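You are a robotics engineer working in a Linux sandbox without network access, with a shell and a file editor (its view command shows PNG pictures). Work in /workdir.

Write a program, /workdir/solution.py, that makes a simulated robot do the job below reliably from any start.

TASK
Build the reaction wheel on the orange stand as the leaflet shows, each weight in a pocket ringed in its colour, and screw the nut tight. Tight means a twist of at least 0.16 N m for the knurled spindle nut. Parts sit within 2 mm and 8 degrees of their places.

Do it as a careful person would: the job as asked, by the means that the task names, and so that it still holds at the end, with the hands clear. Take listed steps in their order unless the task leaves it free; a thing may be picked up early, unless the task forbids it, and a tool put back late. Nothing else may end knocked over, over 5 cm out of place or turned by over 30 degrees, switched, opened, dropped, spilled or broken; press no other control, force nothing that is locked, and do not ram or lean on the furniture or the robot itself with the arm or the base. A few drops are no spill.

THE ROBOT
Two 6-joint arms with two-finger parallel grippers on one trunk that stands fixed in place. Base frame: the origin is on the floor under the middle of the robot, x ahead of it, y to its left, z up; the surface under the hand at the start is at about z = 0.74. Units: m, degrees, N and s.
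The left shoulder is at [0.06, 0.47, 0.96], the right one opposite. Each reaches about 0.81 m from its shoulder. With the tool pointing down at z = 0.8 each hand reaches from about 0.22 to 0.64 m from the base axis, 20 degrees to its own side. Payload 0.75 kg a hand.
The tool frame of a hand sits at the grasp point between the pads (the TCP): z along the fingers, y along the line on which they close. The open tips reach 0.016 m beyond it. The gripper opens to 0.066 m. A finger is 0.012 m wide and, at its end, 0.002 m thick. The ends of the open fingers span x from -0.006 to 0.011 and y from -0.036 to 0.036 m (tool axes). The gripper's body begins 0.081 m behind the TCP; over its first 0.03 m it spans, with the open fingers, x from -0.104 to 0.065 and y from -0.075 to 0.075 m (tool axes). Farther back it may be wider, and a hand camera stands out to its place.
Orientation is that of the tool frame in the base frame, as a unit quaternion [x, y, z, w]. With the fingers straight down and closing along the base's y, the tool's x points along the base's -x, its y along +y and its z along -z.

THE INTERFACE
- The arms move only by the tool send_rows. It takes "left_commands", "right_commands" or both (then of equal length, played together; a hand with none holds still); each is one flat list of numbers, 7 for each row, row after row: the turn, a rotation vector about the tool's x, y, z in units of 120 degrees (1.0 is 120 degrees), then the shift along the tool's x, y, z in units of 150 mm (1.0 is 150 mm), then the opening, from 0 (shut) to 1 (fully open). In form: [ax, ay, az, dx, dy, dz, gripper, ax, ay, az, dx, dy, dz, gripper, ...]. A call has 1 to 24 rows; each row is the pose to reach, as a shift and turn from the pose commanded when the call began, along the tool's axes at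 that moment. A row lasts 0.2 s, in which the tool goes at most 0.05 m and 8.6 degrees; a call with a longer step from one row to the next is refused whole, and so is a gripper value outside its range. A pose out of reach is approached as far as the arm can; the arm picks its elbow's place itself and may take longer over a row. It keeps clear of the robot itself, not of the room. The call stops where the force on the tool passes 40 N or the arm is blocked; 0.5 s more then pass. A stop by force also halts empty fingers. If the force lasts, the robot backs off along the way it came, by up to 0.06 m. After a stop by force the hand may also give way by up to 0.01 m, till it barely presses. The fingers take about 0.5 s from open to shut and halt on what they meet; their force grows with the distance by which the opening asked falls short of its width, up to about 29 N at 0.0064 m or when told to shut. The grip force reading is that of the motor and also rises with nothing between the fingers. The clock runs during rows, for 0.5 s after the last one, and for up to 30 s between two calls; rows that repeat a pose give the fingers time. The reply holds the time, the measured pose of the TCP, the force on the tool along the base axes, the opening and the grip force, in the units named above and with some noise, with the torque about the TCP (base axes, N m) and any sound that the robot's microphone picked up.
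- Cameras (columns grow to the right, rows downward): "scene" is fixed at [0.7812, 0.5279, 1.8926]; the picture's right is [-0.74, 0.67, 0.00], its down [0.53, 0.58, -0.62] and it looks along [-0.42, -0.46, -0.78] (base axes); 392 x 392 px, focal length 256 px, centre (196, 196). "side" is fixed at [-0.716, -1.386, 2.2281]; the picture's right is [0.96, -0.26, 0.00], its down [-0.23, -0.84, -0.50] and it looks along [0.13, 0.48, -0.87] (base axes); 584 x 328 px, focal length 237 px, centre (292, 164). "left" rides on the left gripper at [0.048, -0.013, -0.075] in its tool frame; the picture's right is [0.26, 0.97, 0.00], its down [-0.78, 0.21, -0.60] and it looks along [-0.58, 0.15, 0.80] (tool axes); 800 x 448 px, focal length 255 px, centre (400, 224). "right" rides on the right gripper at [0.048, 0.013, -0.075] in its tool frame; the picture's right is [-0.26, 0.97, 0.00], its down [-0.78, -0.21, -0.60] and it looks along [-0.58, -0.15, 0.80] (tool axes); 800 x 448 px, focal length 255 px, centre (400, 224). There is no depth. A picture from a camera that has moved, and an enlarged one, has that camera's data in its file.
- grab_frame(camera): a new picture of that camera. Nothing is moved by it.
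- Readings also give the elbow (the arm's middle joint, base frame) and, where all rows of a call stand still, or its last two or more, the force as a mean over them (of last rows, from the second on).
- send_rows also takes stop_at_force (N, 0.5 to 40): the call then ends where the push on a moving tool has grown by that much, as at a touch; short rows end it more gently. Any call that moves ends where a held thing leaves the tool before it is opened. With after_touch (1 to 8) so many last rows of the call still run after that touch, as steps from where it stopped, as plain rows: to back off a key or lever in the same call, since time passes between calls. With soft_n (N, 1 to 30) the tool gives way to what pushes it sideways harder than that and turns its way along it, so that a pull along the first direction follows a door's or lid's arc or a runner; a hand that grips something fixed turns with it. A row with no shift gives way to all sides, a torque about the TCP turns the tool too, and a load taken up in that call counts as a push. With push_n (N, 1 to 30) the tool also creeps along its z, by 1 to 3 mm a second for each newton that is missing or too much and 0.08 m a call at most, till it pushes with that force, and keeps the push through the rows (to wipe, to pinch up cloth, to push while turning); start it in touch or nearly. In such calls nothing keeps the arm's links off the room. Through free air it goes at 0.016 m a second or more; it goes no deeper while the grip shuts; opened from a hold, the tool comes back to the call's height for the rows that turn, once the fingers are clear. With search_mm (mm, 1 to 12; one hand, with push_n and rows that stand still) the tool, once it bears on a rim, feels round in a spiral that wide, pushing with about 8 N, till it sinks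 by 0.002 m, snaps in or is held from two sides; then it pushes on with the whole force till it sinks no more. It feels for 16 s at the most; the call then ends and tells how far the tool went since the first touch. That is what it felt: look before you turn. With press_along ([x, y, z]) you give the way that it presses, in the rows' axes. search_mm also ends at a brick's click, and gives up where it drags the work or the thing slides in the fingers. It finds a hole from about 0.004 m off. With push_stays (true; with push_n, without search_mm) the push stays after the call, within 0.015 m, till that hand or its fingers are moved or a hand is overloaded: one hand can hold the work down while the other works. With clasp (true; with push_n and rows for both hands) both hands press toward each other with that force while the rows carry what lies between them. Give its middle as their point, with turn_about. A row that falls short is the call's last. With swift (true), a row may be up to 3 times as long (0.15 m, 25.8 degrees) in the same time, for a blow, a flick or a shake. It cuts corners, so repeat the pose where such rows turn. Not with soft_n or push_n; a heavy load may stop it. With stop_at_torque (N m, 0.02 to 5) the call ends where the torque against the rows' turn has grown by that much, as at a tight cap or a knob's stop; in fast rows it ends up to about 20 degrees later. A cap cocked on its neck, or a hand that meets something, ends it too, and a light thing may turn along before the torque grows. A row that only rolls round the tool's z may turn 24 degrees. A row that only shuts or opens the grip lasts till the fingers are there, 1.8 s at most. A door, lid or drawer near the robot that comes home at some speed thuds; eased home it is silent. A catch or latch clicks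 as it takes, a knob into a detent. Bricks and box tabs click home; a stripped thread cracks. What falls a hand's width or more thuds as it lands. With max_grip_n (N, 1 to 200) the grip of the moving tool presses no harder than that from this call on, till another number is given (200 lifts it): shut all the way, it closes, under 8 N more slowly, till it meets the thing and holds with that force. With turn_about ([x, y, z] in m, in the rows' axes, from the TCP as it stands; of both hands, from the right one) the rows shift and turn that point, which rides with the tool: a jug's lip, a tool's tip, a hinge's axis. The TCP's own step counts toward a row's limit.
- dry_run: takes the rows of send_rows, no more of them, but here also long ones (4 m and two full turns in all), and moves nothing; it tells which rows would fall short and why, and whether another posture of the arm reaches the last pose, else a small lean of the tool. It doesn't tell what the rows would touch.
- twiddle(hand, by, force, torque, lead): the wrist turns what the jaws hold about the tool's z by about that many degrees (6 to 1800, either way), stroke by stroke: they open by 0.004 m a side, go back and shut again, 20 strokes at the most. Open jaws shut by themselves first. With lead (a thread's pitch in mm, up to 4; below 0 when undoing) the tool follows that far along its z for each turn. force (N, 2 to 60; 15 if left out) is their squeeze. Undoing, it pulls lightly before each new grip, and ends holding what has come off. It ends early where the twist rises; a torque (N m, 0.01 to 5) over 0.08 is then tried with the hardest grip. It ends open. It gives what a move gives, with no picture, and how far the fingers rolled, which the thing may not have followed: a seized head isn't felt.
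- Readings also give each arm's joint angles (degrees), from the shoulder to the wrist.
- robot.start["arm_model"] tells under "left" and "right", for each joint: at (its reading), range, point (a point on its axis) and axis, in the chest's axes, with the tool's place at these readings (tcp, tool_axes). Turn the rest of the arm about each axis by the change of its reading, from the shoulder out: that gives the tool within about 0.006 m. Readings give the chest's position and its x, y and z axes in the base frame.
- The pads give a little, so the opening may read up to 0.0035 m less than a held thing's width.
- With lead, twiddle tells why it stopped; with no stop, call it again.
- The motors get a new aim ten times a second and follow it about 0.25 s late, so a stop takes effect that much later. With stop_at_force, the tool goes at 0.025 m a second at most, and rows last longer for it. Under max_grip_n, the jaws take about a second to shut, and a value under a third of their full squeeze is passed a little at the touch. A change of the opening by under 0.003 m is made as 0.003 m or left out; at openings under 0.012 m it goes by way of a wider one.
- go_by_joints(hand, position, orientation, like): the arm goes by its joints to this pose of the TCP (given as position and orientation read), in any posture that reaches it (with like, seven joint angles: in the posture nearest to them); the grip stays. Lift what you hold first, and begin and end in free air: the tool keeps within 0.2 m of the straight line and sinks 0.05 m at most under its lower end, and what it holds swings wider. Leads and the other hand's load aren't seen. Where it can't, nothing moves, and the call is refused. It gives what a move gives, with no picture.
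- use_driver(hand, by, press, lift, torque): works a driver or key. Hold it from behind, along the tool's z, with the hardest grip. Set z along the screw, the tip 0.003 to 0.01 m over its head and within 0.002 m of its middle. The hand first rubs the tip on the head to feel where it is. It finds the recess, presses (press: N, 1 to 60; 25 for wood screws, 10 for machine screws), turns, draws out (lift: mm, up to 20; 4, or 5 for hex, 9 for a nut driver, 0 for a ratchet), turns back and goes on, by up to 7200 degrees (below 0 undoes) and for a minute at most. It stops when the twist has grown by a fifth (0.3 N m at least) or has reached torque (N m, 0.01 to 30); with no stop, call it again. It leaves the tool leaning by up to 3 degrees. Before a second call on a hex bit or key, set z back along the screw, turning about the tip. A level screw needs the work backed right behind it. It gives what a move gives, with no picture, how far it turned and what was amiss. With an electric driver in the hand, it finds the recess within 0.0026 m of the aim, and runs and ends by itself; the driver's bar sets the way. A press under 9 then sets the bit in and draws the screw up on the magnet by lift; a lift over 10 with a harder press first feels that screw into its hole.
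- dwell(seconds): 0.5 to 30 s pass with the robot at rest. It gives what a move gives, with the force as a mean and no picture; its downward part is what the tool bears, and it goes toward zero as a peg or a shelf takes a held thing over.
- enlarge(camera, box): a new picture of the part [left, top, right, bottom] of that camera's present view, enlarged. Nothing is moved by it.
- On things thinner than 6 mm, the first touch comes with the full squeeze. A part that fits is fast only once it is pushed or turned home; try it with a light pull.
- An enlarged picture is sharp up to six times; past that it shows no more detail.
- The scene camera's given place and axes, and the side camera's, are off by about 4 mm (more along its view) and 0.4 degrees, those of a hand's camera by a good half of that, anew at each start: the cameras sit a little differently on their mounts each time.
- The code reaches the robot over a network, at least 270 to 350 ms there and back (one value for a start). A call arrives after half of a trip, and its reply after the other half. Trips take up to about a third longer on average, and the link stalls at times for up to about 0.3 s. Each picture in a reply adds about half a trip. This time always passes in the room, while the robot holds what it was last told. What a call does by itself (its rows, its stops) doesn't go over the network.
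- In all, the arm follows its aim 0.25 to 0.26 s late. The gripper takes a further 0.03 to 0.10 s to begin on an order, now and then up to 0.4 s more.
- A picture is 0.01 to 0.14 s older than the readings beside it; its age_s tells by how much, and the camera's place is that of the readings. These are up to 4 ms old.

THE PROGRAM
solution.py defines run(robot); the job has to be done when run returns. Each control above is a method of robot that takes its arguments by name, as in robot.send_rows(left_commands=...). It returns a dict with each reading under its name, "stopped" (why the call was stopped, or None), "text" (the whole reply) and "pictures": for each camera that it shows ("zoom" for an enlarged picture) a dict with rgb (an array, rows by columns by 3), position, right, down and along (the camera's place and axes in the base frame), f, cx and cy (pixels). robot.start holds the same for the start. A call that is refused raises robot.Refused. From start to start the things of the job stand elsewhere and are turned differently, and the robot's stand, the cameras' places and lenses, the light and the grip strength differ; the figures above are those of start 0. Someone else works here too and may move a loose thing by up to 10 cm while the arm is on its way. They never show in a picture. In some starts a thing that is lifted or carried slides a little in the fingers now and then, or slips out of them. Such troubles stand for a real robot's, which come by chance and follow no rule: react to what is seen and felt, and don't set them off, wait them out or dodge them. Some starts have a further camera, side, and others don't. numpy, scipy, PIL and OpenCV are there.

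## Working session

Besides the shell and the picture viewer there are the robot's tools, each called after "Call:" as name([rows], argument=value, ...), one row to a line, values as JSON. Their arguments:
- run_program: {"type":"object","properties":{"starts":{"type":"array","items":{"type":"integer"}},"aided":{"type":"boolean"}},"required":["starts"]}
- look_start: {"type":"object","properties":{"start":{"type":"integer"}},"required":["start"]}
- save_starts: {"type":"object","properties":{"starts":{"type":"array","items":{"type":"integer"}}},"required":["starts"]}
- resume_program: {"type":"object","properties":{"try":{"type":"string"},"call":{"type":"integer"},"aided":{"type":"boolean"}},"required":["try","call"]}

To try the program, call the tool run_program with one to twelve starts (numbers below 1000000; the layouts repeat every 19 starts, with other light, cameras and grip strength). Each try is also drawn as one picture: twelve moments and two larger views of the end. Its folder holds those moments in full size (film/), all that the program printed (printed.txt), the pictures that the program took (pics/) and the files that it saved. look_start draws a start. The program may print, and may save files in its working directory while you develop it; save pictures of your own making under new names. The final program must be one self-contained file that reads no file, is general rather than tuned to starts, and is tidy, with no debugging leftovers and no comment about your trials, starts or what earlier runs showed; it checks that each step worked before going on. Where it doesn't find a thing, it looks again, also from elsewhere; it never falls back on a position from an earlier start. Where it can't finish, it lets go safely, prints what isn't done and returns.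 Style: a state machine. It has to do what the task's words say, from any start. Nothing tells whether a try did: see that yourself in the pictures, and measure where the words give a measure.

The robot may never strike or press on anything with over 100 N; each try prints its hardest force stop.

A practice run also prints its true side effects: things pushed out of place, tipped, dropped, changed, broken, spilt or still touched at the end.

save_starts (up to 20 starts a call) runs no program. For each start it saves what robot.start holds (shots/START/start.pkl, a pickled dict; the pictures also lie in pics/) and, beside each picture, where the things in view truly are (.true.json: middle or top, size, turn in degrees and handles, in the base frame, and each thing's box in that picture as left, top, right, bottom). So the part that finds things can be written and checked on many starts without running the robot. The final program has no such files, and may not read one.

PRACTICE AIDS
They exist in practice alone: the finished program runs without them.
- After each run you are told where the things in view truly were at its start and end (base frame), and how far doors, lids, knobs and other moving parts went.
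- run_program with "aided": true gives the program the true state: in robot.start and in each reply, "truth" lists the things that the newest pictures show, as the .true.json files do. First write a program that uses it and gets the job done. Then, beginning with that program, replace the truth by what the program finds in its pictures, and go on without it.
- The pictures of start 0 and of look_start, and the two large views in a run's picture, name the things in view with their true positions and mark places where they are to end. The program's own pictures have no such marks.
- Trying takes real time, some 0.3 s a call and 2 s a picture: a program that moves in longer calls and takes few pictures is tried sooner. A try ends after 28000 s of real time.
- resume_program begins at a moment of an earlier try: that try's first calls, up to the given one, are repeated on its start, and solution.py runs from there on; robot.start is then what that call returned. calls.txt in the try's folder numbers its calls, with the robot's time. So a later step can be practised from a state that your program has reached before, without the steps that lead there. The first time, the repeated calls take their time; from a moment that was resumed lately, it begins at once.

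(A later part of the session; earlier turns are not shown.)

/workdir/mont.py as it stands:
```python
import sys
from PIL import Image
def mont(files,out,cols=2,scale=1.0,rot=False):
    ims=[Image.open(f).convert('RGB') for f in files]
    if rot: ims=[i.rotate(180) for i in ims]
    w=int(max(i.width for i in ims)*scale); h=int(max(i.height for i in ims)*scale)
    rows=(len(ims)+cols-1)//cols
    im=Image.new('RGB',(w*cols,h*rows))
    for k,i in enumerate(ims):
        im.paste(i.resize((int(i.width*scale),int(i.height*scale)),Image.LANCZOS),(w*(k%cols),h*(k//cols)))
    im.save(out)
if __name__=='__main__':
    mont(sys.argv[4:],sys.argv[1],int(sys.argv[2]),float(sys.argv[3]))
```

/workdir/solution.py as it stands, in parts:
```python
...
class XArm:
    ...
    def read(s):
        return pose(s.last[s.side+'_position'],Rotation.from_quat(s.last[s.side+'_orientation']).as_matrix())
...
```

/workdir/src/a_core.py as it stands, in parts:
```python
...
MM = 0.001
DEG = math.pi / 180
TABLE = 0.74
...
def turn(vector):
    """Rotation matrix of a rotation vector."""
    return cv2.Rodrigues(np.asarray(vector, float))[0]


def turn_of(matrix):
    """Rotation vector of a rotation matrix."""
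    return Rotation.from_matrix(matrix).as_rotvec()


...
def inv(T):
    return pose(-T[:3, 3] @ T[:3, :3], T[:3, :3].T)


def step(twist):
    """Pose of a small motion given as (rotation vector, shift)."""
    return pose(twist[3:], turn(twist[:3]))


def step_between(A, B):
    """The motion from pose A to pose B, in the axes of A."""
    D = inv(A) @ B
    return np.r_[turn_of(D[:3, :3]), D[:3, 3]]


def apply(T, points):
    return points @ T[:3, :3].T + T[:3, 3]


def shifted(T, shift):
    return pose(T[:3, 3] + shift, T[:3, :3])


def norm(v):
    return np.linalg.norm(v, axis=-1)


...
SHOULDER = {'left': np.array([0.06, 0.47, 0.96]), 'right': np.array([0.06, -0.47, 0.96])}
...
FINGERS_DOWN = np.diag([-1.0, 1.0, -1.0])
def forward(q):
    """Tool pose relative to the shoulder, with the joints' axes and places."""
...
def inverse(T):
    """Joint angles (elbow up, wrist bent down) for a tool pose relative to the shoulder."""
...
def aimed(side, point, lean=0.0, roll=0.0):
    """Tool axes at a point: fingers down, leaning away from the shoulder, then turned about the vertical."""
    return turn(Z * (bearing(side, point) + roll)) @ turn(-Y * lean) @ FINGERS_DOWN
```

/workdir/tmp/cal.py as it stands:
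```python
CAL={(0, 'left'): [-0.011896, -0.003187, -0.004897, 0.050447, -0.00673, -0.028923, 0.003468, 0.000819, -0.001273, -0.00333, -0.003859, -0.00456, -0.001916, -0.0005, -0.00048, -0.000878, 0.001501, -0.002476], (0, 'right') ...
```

View /workdir/tmp/m.png

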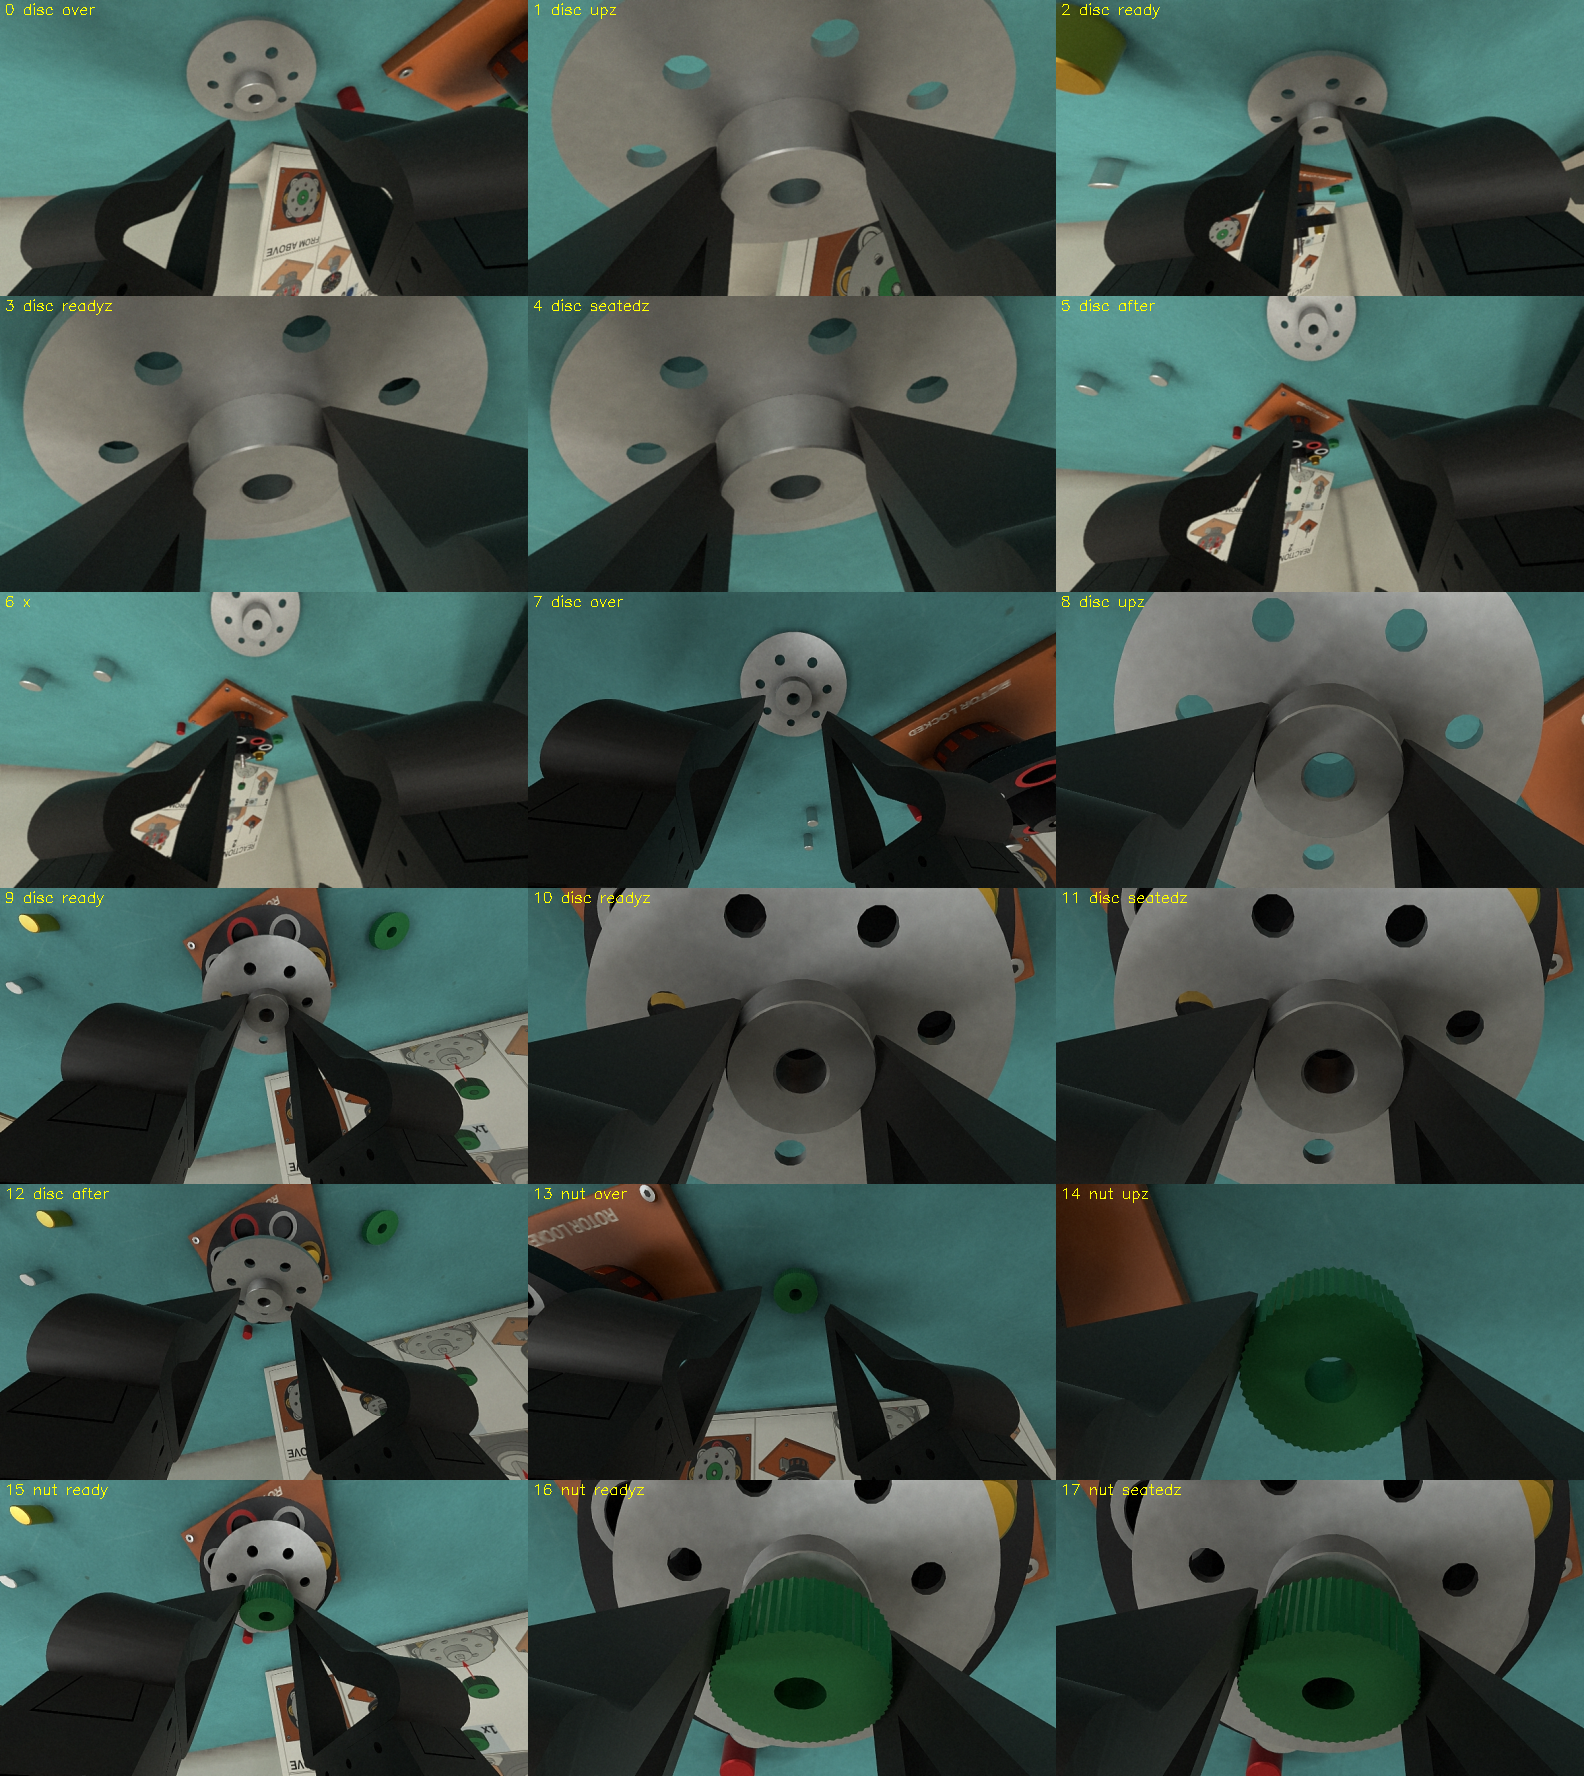

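```bash
cd /workdir && ls runs/011_start0/film; python3 -c "
from PIL import Image;import glob
for f in sorted(glob.glob('runs/011_start0/film/*')):print(f,Image.open(f).size)"
```

```text
00_107s.png
01_121s.png
02_136s.png
03_152s.png
04_170s.png
05_190s.png
06_214s.png
07_238s.png
08_266s.png
09_296s.png
10_329s.png
11_361s.png
runs/011_start0/film/00_107s.png (640, 400)
runs/011_start0/film/01_121s.png (640, 400)
runs/011_start0/film/02_136s.png (640, 400)
runs/011_start0/film/03_152s.png (640, 400)
runs/011_start0/film/04_170s.png (640, 400)
runs/011_start0/film/05_190s.png (640, 400)
runs/011_start0/film/06_214s.png (640, 400)
runs/011_start0/film/07_238s.png (640, 400)
runs/011_start0/film/08_266s.png (640, 400)
runs/011_start0/film/09_296s.png (640, 400)
runs/011_start0/film/10_329s.png (640, 400)
runs/011_start0/film/11_361s.png (640, 400)
```

View /workdir/runs/011_start0/film.png

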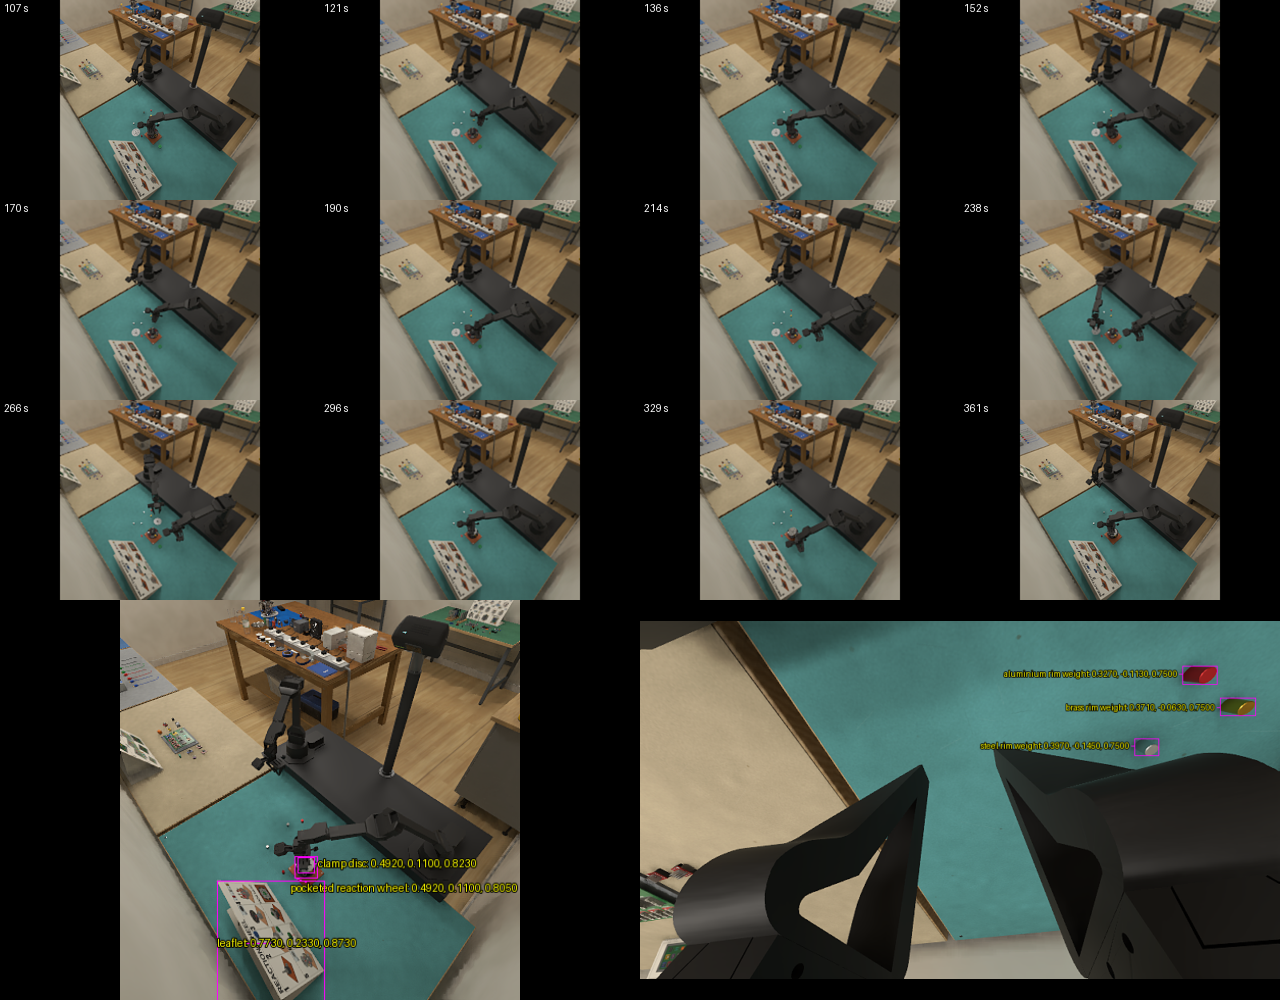

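```bash
cd /workdir && grep -n " 2\(89\|9[01]\)\.. s" runs/011_start0/calls.txt; cat > src/y_arm.py <<'EOF'
import pickle
np.set_printoptions(precision=2,suppress=True,linewidth=170)
LOG=[]
RISE=-1.7*DEG
class Arm:
    def __init__(s,robot,side,x):
        s.robot=robot;s.side=side;s.x=np.array(x);s.reading=robot.start;s.command=s.joints;s.opening=1.0
        s.lag=np.array([0,0.15,0.2,0,-0.3,0])*DEG
    @property
    def joints(s):
        return inverse(pose(s.reading[s.side+'_position']-SHOULDER[s.side],Rotation.from_quat(s.reading[s.side+'_orientation']).as_matrix()))
    def pose_at(s,q):return pose(SHOULDER[s.side])@step(s.x[6:12])@forward(q+s.x[:6])[0]
    def joints_for(s,T):return inverse(inv(step(s.x[6:12]))@shifted(T,-SHOULDER[s.side]))-s.x[:6]
    @property
    def pose(s):return s.pose_at(s.joints)
    def play(s,path,opening=None):
        s.opening=s.opening if opening is None else opening
        for k in range(0,len(path),20):
            A=forward(s.command)[0];rows=[]
            for q in path[k:k+20]:
                d=step_between(A,forward(q)[0]);rows+=[*(d[:3]/(120*DEG)),*(d[3:]/0.15),s.opening]
            s.reading=s.robot.send_rows(**{s.side+'_commands':[float(v) for v in rows]});s.command=q
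            if s.reading['stopped']:print('STOP',s.reading['stopped'])
    def move(s,T,pace=0.03,opening=None):
        A=s.pose_at(s.command-s.lag);d=step_between(A,T);q=s.joints_for(T)
        n=max(1,math.ceil(norm(d[3:])/pace),math.ceil(norm(d[:3])/(7*DEG)))
        lag=s.lag.copy()
        if q[1]<s.joints[1]-0.5*DEG:lag[1]+=RISE
        s.play([s.joints_for(A@step(d*i/n))+s.lag+(lag-s.lag)*i/n for i in range(1,n+1)]+[q+lag],opening)
    def snap(s,tag,box=None):
        r=s.robot.grab_frame(camera=s.side) if box is None else s.robot.enlarge(camera=s.side,box=box)
        pic=r['pictures'][s.side if box is None else 'zoom']
        LOG.append(dict(tag=tag,side=s.side,pic=pic,read={k:v for k,v in s.reading.items() if k.startswith(s.side)},truth=r.get('truth'),true=s.pose))
        return r.get('truth')
def P(p,z):return np.array([p[0],p[1],TABLE+z])
def tool(p,Rm,grip):return pose(p-Rm@grip,Rm)
def servo(A,Rm,foot,target,dz,press,gain=0.6,sweep=0.0,ref=None):
    """one step: foot toward target xy, down by dz; the shoulder leads by press"""
    q=A.joints;here=apply(A.pose,foot)
    now=A.joints_for(tool(np.r_[target[:2],here[2]],Rm,foot));nxt=A.joints_for(tool(np.r_[target[:2],here[2]-dz],Rm,foot))
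    free=np.arange(6)!=1
    A.lag[free]=np.clip(A.lag+gain*(now-q),-2*DEG,2*DEG)[free]
    cmd=np.where(free,now+(nxt-now)*0.5,nxt)+A.lag;cmd[1]+=press/0.56
    path=[cmd]
    if sweep:
        J=np.stack([A.joints_for(tool(np.r_[target[:2]+e*MM,here[2]],Rm,foot))-now for e in np.eye(2)],1)/MM
        T,ax,pl=forward(q);Jw=np.cross(ax[3:5],apply(T,foot)-pl[3:5]).T[:2]
        J=np.zeros((6,2));J[3:5]=np.linalg.inv(Jw)
        t=np.arange(1,17)/16;r=sweep*np.sin(t*math.pi)
        path+=[cmd+J@[a*math.cos(b),a*math.sin(b)] for a,b in zip(r,t*5*math.pi)]
    A.play(path)
def say(A,tag,Rm,foot,target):
    c=A.pose;print(tag,'foot',(apply(c,foot)-P(target,0))/MM,'rot',turn_of(c[:3,:3]@Rm.T)/DEG,'cmd-read',(A.command-A.joints)/DEG,'F',A.reading[A.side+'_ft_force'])
EOF
cat > src/x5.py <<'EOF'
def run(robot):
    L=Arm(robot,'left',CAL[0,'left']);R=Arm(robot,'right',CAL[0,'right']);L.opening=0
    L.command=L.joints+np.array([0,-1.6,-0.2,0,-0.3,0])*DEG
    S=np.array([0.49203,0.10995]);Rm=aimed('left',S);foot=np.array([3.34,0,19.23])*MM
    L.move(tool(P(S,0.125),Rm,foot))
    for bias,sweep in (((0,0),0),((0,0),0),((0.7,0),0),((0,-1),0),((-1,1),0),((0,-1),1),((-1,1),1),((1.5,1.5),1)):
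        tg=S+np.array(bias)*MM;print('TRIAL',bias,sweep)
        L.move(tool(P(tg,0.125),Rm,foot));L.move(tool(P(tg,0.106),Rm,foot),0.008);say(L,'hover',Rm,foot,S)
        servo(L,Rm,foot,tg,0,0);n=0
        for k in range(18):
            z=apply(L.pose,foot)[2]-TABLE
            if z<0.091:break
            n+=z<0.097
            servo(L,Rm,foot,tg,0.002,0.002,sweep=sweep*(n>2)*0.001*(n-1));say(L,' %d'%k,Rm,foot,S)
        if z<0.091:
            tg=apply(L.pose,foot)[:2]
            if bias==(1.5,1.5):break
        L.move(tool(P(tg,0.125),Rm,foot),0.006)
    L.snap('end',[280,110,520,244])
    L.move(tool(P(S,0.125),Rm,foot),0.006)
    T=pose([0.42,0.0,0.85],turn(Z*0.9)@FINGERS_DOWN);L.move(pose([0.42,0.0,0.86],T[:3,:3]))
    R.move(pose([0.36,-0.2,0.92],aimed('right',[0.36,-0.2],25*DEG,25*DEG)));R.snap('g')
    robot.enlarge(camera='scene',box=[110,200,230,320])
    pickle.dump(LOG,open('log.pkl','wb'))
EOF
cat src/a_core.py tmp/cal.py src/y_arm.py src/x5.py > solution.py
```

```text
231:231 290.4 s send_rows
232:232 290.7 s enlarge
```

Call:
resume_program(try="011_start0", call=231, aided=true)

```text
start 0: the program ran to its end; ended at 360 s after 45 calls; force stops 0; side effects: rw cover is still touched; picture: runs/012_start0/film.png
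truly, at the start (base frame, m): spacer ring middle [0.4, 0.207, 0.745], turned -93.0 degrees; pocketed reaction wheel middle [0.555, 0.369, 0.751], turned -61.0 degrees; brass rim weight middle [0.371, -0.063, 0.75], turned -86.0 degrees; steel rim weight middle [0.369, 0.055, 0.75], turned -113.0 degrees; aluminium rim weight middle [0.327, -0.113, 0.75], turned -63.0 degrees; steel rim weight middle [0.552, -0.109, 0.75], turned -74.0 degrees; brass rim weight middle [0.382, -0.005, 0.75], turned -55.0 degrees; steel rim weight middle [0.397, -0.145, 0.75], turned -106.0 degrees; steel rim weight middle [0.497, -0.061, 0.75], turned -85.0 degrees; clamp disc middle [0.589, -0.025, 0.746], turned -84.0 degrees; knurled spindle nut middle [0.513, 0.229, 0.747], turned -57.0 degrees
truly, at the end (base frame, m): pocketed reaction wheel middle [0.492, 0.11, 0.805], turned -89.0 degrees; brass rim weight middle [0.371, -0.063, 0.75], turned -86.0 degrees; steel rim weight middle [0.519, 0.085, 0.807], turned -99.0 degrees; aluminium rim weight middle [0.327, -0.113, 0.75], turned -63.0 degrees; steel rim weight middle [0.552, -0.109, 0.75], turned -74.0 degrees; brass rim weight middle [0.491, 0.147, 0.807], turned -19.0 degrees; steel rim weight middle [0.397, -0.145, 0.75], turned -106.0 degrees; aluminium rim weight middle [0.573, 0.045, 0.75], turned -112.0 degrees; steel rim weight middle [0.497, -0.061, 0.75], turned -85.0 degrees; clamp disc middle [0.424, 0.002, 0.839], turned 55.0 degrees; knurled spindle nut middle [0.513, 0.229, 0.747], turned -57.0 degrees; leaflet middle [0.773, 0.233, 0.873], turned -95.0 degrees
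TRIAL (0, 0) 0
hover foot [ -0.16  -0.94 107.43] rot [-0.08  0.42 -0.1 ] cmd-read [-0.04 -0.29  1.31  0.33 -1.25 -0.18] F [0.8, -0.7, -0.1]
 0 foot [-1.06 -0.28 95.38] rot [ 0.23  0.31 -0.31] cmd-read [ 0.02 -0.1   0.98  0.42 -1.06 -0.49] F [0.1, 0.9, 0.6]
 1 foot [-0.97  0.83 87.69] rot [0.36 0.37 0.1 ] cmd-read [ 0.   -0.15  1.12  0.36 -1.35 -0.27] F [-1.6, 1.6, 1.5]
TRIAL (0, 0) 0
hover foot [ -0.63   0.05 100.87] rot [0.04 0.13 0.07] cmd-read [ 0.   -0.05  0.75  0.46 -0.94 -0.32] F [0.3, -0.1, 0.4]
 0 foot [-1.19  0.79 84.07] rot [0.26 0.42 0.07] cmd-read [-0.03 -0.24  1.15  0.59 -1.17 -0.23] F [0.1, 0.6, 0.6]
TRIAL (0.7, 0) 0
hover foot [-0.58 -0.1  98.51] rot [0.25 0.04 0.06] cmd-read [ 0.13 -0.1   0.86  0.35 -0.97 -0.04] F [0.5, -0.2, 0.5]
 0 foot [-1.87  1.26 81.9 ] rot [0.51 0.44 0.06] cmd-read [ 0.24 -0.07  0.89  0.23 -1.09  0.14] F [0.9, 0.1, 1.7]
TRIAL (0, -1) 0
hover foot [-0.47  0.21 96.88] rot [0.23 0.3  0.06] cmd-read [ 0.06 -0.34  1.16  0.36 -1.05 -0.05] F [0.8, -0.6, 1.4]
TRIAL (-1, 1) 0
hover foot [-3.51  2.26 95.27] rot [ 0.31  0.53 -0.13] cmd-read [ 0.11 -0.2   0.59  0.45 -0.84 -0.17] F [-3.8, 3.0, -0.2]
TRIAL (0, -1) 1
hover foot [ 0.32  1.01 97.81] rot [0.25 0.05 0.06] cmd-read [-0.01 -0.11  0.76  0.25 -0.85 -0.15] F [1.2, 1.7, 0.9]
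TRIAL (-1, 1) 1
hover foot [-2.45  1.42 96.18] rot [ 0.22  0.31 -0.12] cmd-read [ 0.09 -0.31  0.72  0.34 -0.9  -0.21] F [-3.4, 2.4, -1.4]
TRIAL (1.5, 1.5) 1
hover foot [-0.29 -0.02 97.89] rot [ 0.15  0.09 -0.2 ] cmd-read [ 0.32 -0.26  0.98  0.27 -0.97 -0.12] F [0.7, -0.5, 0.5]
 0 foot [-0.28  0.1  92.17] rot [-0.01  0.03  0.  ] cmd-read [ 0.58  0.57  1.61  0.29 -2.    0.14] F [-4.4, 3.1, 17.3]
 1 foot [-0.39  0.25 91.99] rot [0.14 0.09 0.01] cmd-read [ 0.73  0.47  1.68  0.23 -2.2   0.31] F [-10.5, 7.7, 14.7]
 2 foot [-1.2   1.35 76.7 ] rot [ 0.03  0.78 -0.48] cmd-read [ 0.64 -0.5   0.57  0.72 -0.68 -0.36] F [-4.1, 1.2, -0.2]
```

```bash
cd /workdir && cat runs/012_start0/printed.txt | sed 's/array//g' | cut -c1-200; ls runs/012_start0/pics | tail -6
```

```text
TRIAL (0, 0) 0
hover foot [ -0.16  -0.94 107.43] rot [-0.08  0.42 -0.1 ] cmd-read [-0.04 -0.29  1.31  0.33 -1.25 -0.18] F [0.8, -0.7, -0.1]
 0 foot [-1.06 -0.28 95.38] rot [ 0.23  0.31 -0.31] cmd-read [ 0.02 -0.1   0.98  0.42 -1.06 -0.49] F [0.1, 0.9, 0.6]
 1 foot [-0.97  0.83 87.69] rot [0.36 0.37 0.1 ] cmd-read [ 0.   -0.15  1.12  0.36 -1.35 -0.27] F [-1.6, 1.6, 1.5]
TRIAL (0, 0) 0
hover foot [ -0.63   0.05 100.87] rot [0.04 0.13 0.07] cmd-read [ 0.   -0.05  0.75  0.46 -0.94 -0.32] F [0.3, -0.1, 0.4]
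 0 foot [-1.19  0.79 84.07] rot [0.26 0.42 0.07] cmd-read [-0.03 -0.24  1.15  0.59 -1.17 -0.23] F [0.1, 0.6, 0.6]
TRIAL (0.7, 0) 0
hover foot [-0.58 -0.1  98.51] rot [0.25 0.04 0.06] cmd-read [ 0.13 -0.1   0.86  0.35 -0.97 -0.04] F [0.5, -0.2, 0.5]
 0 foot [-1.87  1.26 81.9 ] rot [0.51 0.44 0.06] cmd-read [ 0.24 -0.07  0.89  0.23 -1.09  0.14] F [0.9, 0.1, 1.7]
TRIAL (0, -1) 0
hover foot [-0.47  0.21 96.88] rot [0.23 0.3  0.06] cmd-read [ 0.06 -0.34  1.16  0.36 -1.05 -0.05] F [0.8, -0.6, 1.4]
TRIAL (-1, 1) 0
hover foot [-3.51  2.26 95.27] rot [ 0.31  0.53 -0.13] cmd-read [ 0.11 -0.2   0.59  0.45 -0.84 -0.17] F [-3.8, 3.0, -0.2]
TRIAL (0, -1) 1
hover foot [ 0.32  1.01 97.81] rot [0.25 0.05 0.06] cmd-read [-0.01 -0.11  0.76  0.25 -0.85 -0.15] F [1.2, 1.7, 0.9]
TRIAL (-1, 1) 1
hover foot [-2.45  1.42 96.18] rot [ 0.22  0.31 -0.12] cmd-read [ 0.09 -0.31  0.72  0.34 -0.9  -0.21] F [-3.4, 2.4, -1.4]
TRIAL (1.5, 1.5) 1
hover foot [-0.29 -0.02 97.89] rot [ 0.15  0.09 -0.2 ] cmd-read [ 0.32 -0.26  0.98  0.27 -0.97 -0.12] F [0.7, -0.5, 0.5]
 0 foot [-0.28  0.1  92.17] rot [-0.01  0.03  0.  ] cmd-read [ 0.58  0.57  1.61  0.29 -2.    0.14] F [-4.4, 3.1, 17.3]
 1 foot [-0.39  0.25 91.99] rot [0.14 0.09 0.01] cmd-read [ 0.73  0.47  1.68  0.23 -2.2   0.31] F [-10.5, 7.7, 14.7]
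 2 foot [-1.2   1.35 76.7 ] rot [ 0.03  0.78 -0.48] cmd-read [ 0.64 -0.5   0.57  0.72 -0.68 -0.36] F [-4.1, 1.2, -0.2]
314_zoom.json
314_zoom.png
318_right.json
318_right.png
319_zoom.json
319_zoom.png
```

```bash
cd /workdir && python3 mont.py tmp/m.png 2 1 runs/012_start0/pics/318_right.png runs/012_start0/pics/319_zoom.png
```

```text
(no output)
```

View /workdir/tmp/m.png

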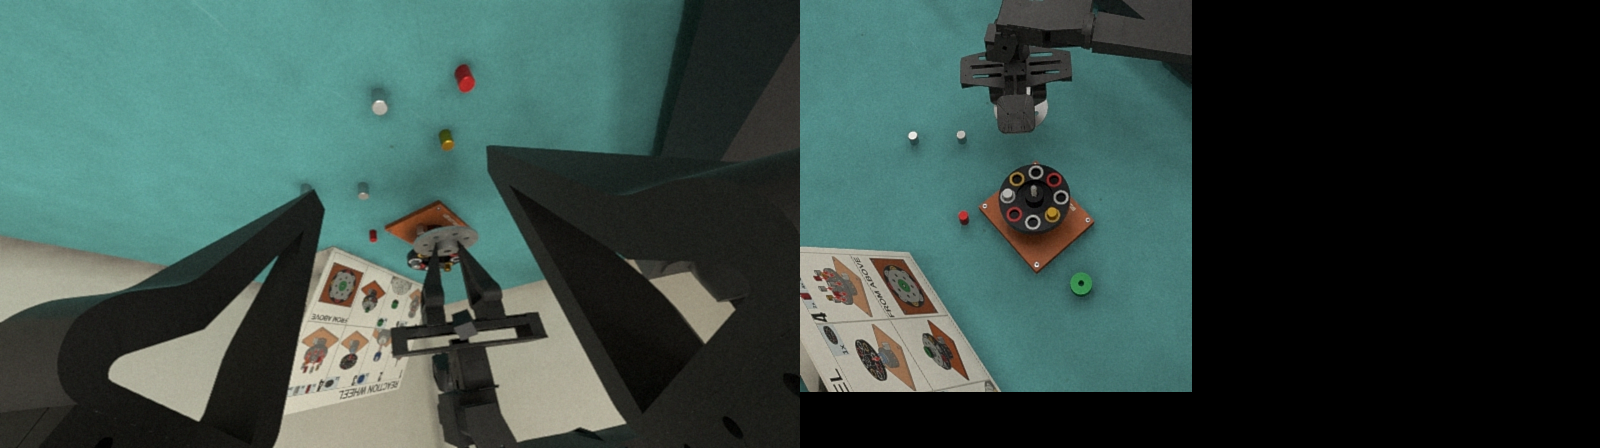

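```bash
cd /workdir && python3 - <<'EOF'
s=open('src/y_arm.py').read()
a=s.index('def servo');b=s.index('def say')
s=s[:a]+'''def servo(A,Rm,foot,target,level,gain=0.6,sweep=0.0):
    q=A.joints;here=apply(A.pose,foot)
    at=lambda z:A.joints_for(tool(np.r_[target[:2],z],Rm,foot))
    now=at(here[2]);free=np.arange(6)!=1
    A.lag[free]+=gain*(now-q)[free]
    cmd=np.where(free,at(max(level,here[2]-0.001)),at(level))+A.lag
    path=[cmd]
    if sweep:
        T,ax,pl=forward(q);Jw=np.cross(ax[3:5],apply(T,foot)-pl[3:5]).T[:2]
        J=np.zeros((6,2));J[3:5]=np.linalg.inv(Jw)
        t=np.arange(1,17)/16;r=sweep*np.sin(t*math.pi)
        path+=[cmd+J@[a*math.cos(b),a*math.sin(b)] for a,b in zip(r,t*5*math.pi)]
    A.play(path)
'''+s[b:]
open('src/y_arm.py','w').write(s)
EOF
cat > src/x5.py <<'EOF'
def run(robot):
    L=Arm(robot,'left',CAL[0,'left']);R=Arm(robot,'right',CAL[0,'right']);L.opening=0
    L.command=L.joints+np.array([0,-1.6,-0.2,0,-0.3,0])*DEG
    S=np.array([0.49203,0.10995]);Rm=aimed('left',S);foot=np.array([3.34,0,19.23])*MM
    L.move(tool(P(S,0.135),Rm,foot));L.move(tool(P(S,0.115),Rm,foot),0.005);L.lag=L.command-L.joints
    for bias,sweep in (((0,0),0),((0.7,0),0),((0,-1),0),((-1,1),0),((1,-1),0),((-2,2),0),((1,-1),1),((1.5,1.5),1),((-2,-1.5),1),((0,0),0)):
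        tg=S+np.array(bias)*MM;print('TRIAL',bias,sweep)
        L.move(tool(P(tg,0.125),Rm,foot));L.move(tool(P(tg,0.105),Rm,foot),0.005);say(L,'hover',Rm,foot,S)
        L.lag=L.command-L.joints;level=apply(L.pose,foot)[2];n=0
        for k in range(18):
            z=apply(L.pose,foot)[2]
            if z-TABLE<0.090:break
            level=max(level-0.002,z-0.005);n+=level<z-0.0045
            servo(L,Rm,foot,tg,level,gain=0.6*(k>0),sweep=sweep*(n>2)*0.001*(n-1));say(L,' %d'%k,Rm,foot,S)
        if z-TABLE<0.090:tg=apply(L.pose,foot)[:2]
        if k and bias==(0,0) and sweep==0 and getattr(L,'did',0):break
        L.did=1
        L.move(tool(P(tg,0.125),Rm,foot),0.006)
    for k in range(8):
        z=apply(L.pose,foot)[2];level=max(level-0.003,z-0.005);servo(L,Rm,foot,tg,level,gain=0.2);say(L,' dn',Rm,foot,S)
    L.snap('end',[280,110,520,244])
    L.play([L.command]*3,0.55);L.move(tool(P(S,0.13),Rm,foot),0.01);print(L.snap('after'))
    pickle.dump(LOG,open('log.pkl','wb'))
EOF
cat src/a_core.py tmp/cal.py src/y_arm.py src/x5.py > solution.py
```

```text
(no output)
```

Call:
resume_program(try="011_start0", call=231, aided=true)

```text
start 0: the program ran to its end; ended at 494 s after 165 calls; force stops 0; side effects: none; picture: runs/013_start0/film.png
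truly, at the start (base frame, m): spacer ring middle [0.4, 0.207, 0.745], turned -93.0 degrees; pocketed reaction wheel middle [0.555, 0.369, 0.751], turned -61.0 degrees; brass rim weight middle [0.371, -0.063, 0.75], turned -86.0 degrees; steel rim weight middle [0.369, 0.055, 0.75], turned -113.0 degrees; aluminium rim weight middle [0.327, -0.113, 0.75], turned -63.0 degrees; steel rim weight middle [0.552, -0.109, 0.75], turned -74.0 degrees; brass rim weight middle [0.382, -0.005, 0.75], turned -55.0 degrees; steel rim weight middle [0.397, -0.145, 0.75], turned -106.0 degrees; steel rim weight middle [0.497, -0.061, 0.75], turned -85.0 degrees; clamp disc middle [0.589, -0.025, 0.746], turned -84.0 degrees; knurled spindle nut middle [0.513, 0.229, 0.747], turned -57.0 degrees
truly, at the end (base frame, m): pocketed reaction wheel middle [0.492, 0.11, 0.805], turned -89.0 degrees; brass rim weight middle [0.371, -0.063, 0.75], turned -86.0 degrees; steel rim weight middle [0.519, 0.085, 0.807], turned -99.0 degrees; aluminium rim weight middle [0.327, -0.113, 0.75], turned -63.0 degrees; brass rim weight middle [0.492, 0.147, 0.807], turned -19.0 degrees; steel rim weight middle [0.397, -0.145, 0.75], turned -106.0 degrees; aluminium rim weight middle [0.573, 0.045, 0.75], turned -112.0 degrees; clamp disc middle [0.492, 0.11, 0.823], turned -44.0 degrees; knurled spindle nut middle [0.513, 0.229, 0.747], turned -57.0 degrees; leaflet middle [0.773, 0.233, 0.873], turned -95.0 degrees
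4] cmd-read [ 0.31  0.17  0.93  0.29 -1.55 -0.27] F [-2.0, 2.2, 12.9]
 dn foot [ 0.49 -0.54 93.28] rot [-0.09 -0.19  0.01] cmd-read [ 0.32  0.25  0.83  0.28 -1.47 -0.14] F [-8.9, 5.1, 8.2]
 dn foot [ 0.49 -0.54 93.28] rot [-0.09 -0.19  0.01] cmd-read [ 0.33  0.25  0.82  0.28 -1.43 -0.13] F [-8.1, 5.5, 8.4]
 dn foot [ 0.49 -0.54 93.28] rot [-0.09 -0.19  0.01] cmd-read [ 0.33  0.25  0.81  0.27 -1.39 -0.12] F [-7.0, 4.2, 8.9]
 dn foot [ 0.49 -0.54 93.18] rot [-0.09 -0.19  0.01] cmd-read [ 0.34  0.24  0.8   0.26 -1.33 -0.11] F [-6.5, 4.7, 9.2]
 dn foot [ 0.49 -0.44 93.18] rot [-0.09 -0.19  0.01] cmd-read [ 0.34  0.27  0.76  0.25 -1.28 -0.11] F [-2.0, 1.3, 12.5]
 dn foot [ 0.39 -0.34 92.98] rot [-0.09 -0.18  0.  ] cmd-read [ 0.34  0.3   0.65  0.24 -1.17 -0.11] F [-2.3, 2.1, 12.2]
 dn foot [ 0.29 -0.34 92.88] rot [-0.09 -0.18  0.  ] cmd-read [ 0.35  0.33  0.58  0.23 -1.11 -0.1 ] F [-2.6, 1.7, 11.3]
 dn foot [ 0.27 -0.19 92.8 ] rot [ 0.05 -0.12  0.01] cmd-read [ 0.37  0.2   0.8   0.15 -1.31 -0.06] F [-3.0, 2.0, 10.6]
[{'name': 'pocketed reaction wheel', 'centre': [0.492, 0.11, 0.805], 'size': [0.099, 0.099, 0.023], 'yaw': -89.0, 'tilt': 0, 'foot_top_z': [0.794, 0.817]}, {'name': 'brass rim weight', 'centre': [0.371, -0.063, 0.75], 'size': [0.014, 0.014, 0.02], 'yaw': -86.0, 'tilt': 0, 'foot_top_z': [0.74, 0.76]}, {'name': 'steel rim weight', 'centre': [0.519, 0.085, 0.807], 'size': [0.014, 0.014, 0.02], 'yaw': -99.0, 'tilt': 0, 'foot_top_z': [0.797, 0.817]}, {'name': 'aluminium rim weight', 'centre': [0.327, -0.113, 0.75], 'size': [0.014, 0.014, 0.02], 'yaw': -63.0, 'tilt': 0, 'foot_top_z': [0.74, 0.76]}, {'name': 'brass rim weight', 'centre': [0.492, 0.147, 0.807], 'size': [0.014, 0.014, 0.02], 'yaw': -19.0, 'tilt': 0, 'foot_top_z': [0.797, 0.817]}, {'name': 'steel rim weight',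 'centre': [0.397, -0.145, 0.75], 'size': [0.014, 0.014, 0.02], 'yaw': -106.0, 'tilt': 0, 'foot_top_z': [0.74, 0.76]}, {'name': 'aluminium rim weight', 'centre': [0.573, 0.045, 0.75], 'size': [0.014, 0.014, 0.02], 'yaw': -112.0, 'tilt': 0, 'foot_top_z': [0.74, 0.76]}, {'name': 'clamp disc', 'centre': [0.492, 0.11, 0.823], 'size': [0.078, 0.078, 0.013], 'yaw': -44.0, 'tilt': 1, 'foot_top_z': [0.816, 0.831]}, {'name': 'knurled spindle nut', 'centre': [0.513, 0.229, 0.747], 'size': [0.03, 0.03, 0.015], 'yaw': -57.0, 'tilt': 0, 'foot_top_z': [0.74, 0.755]}, {'name': 'leaflet', 'centre': [0.773, 0.233, 0.873], 'size': [0.42, 0.193, 0.265], 'yaw': -95.0, 'tilt': 0, 'foot_top_z': [0.74, 1.005]}]
```

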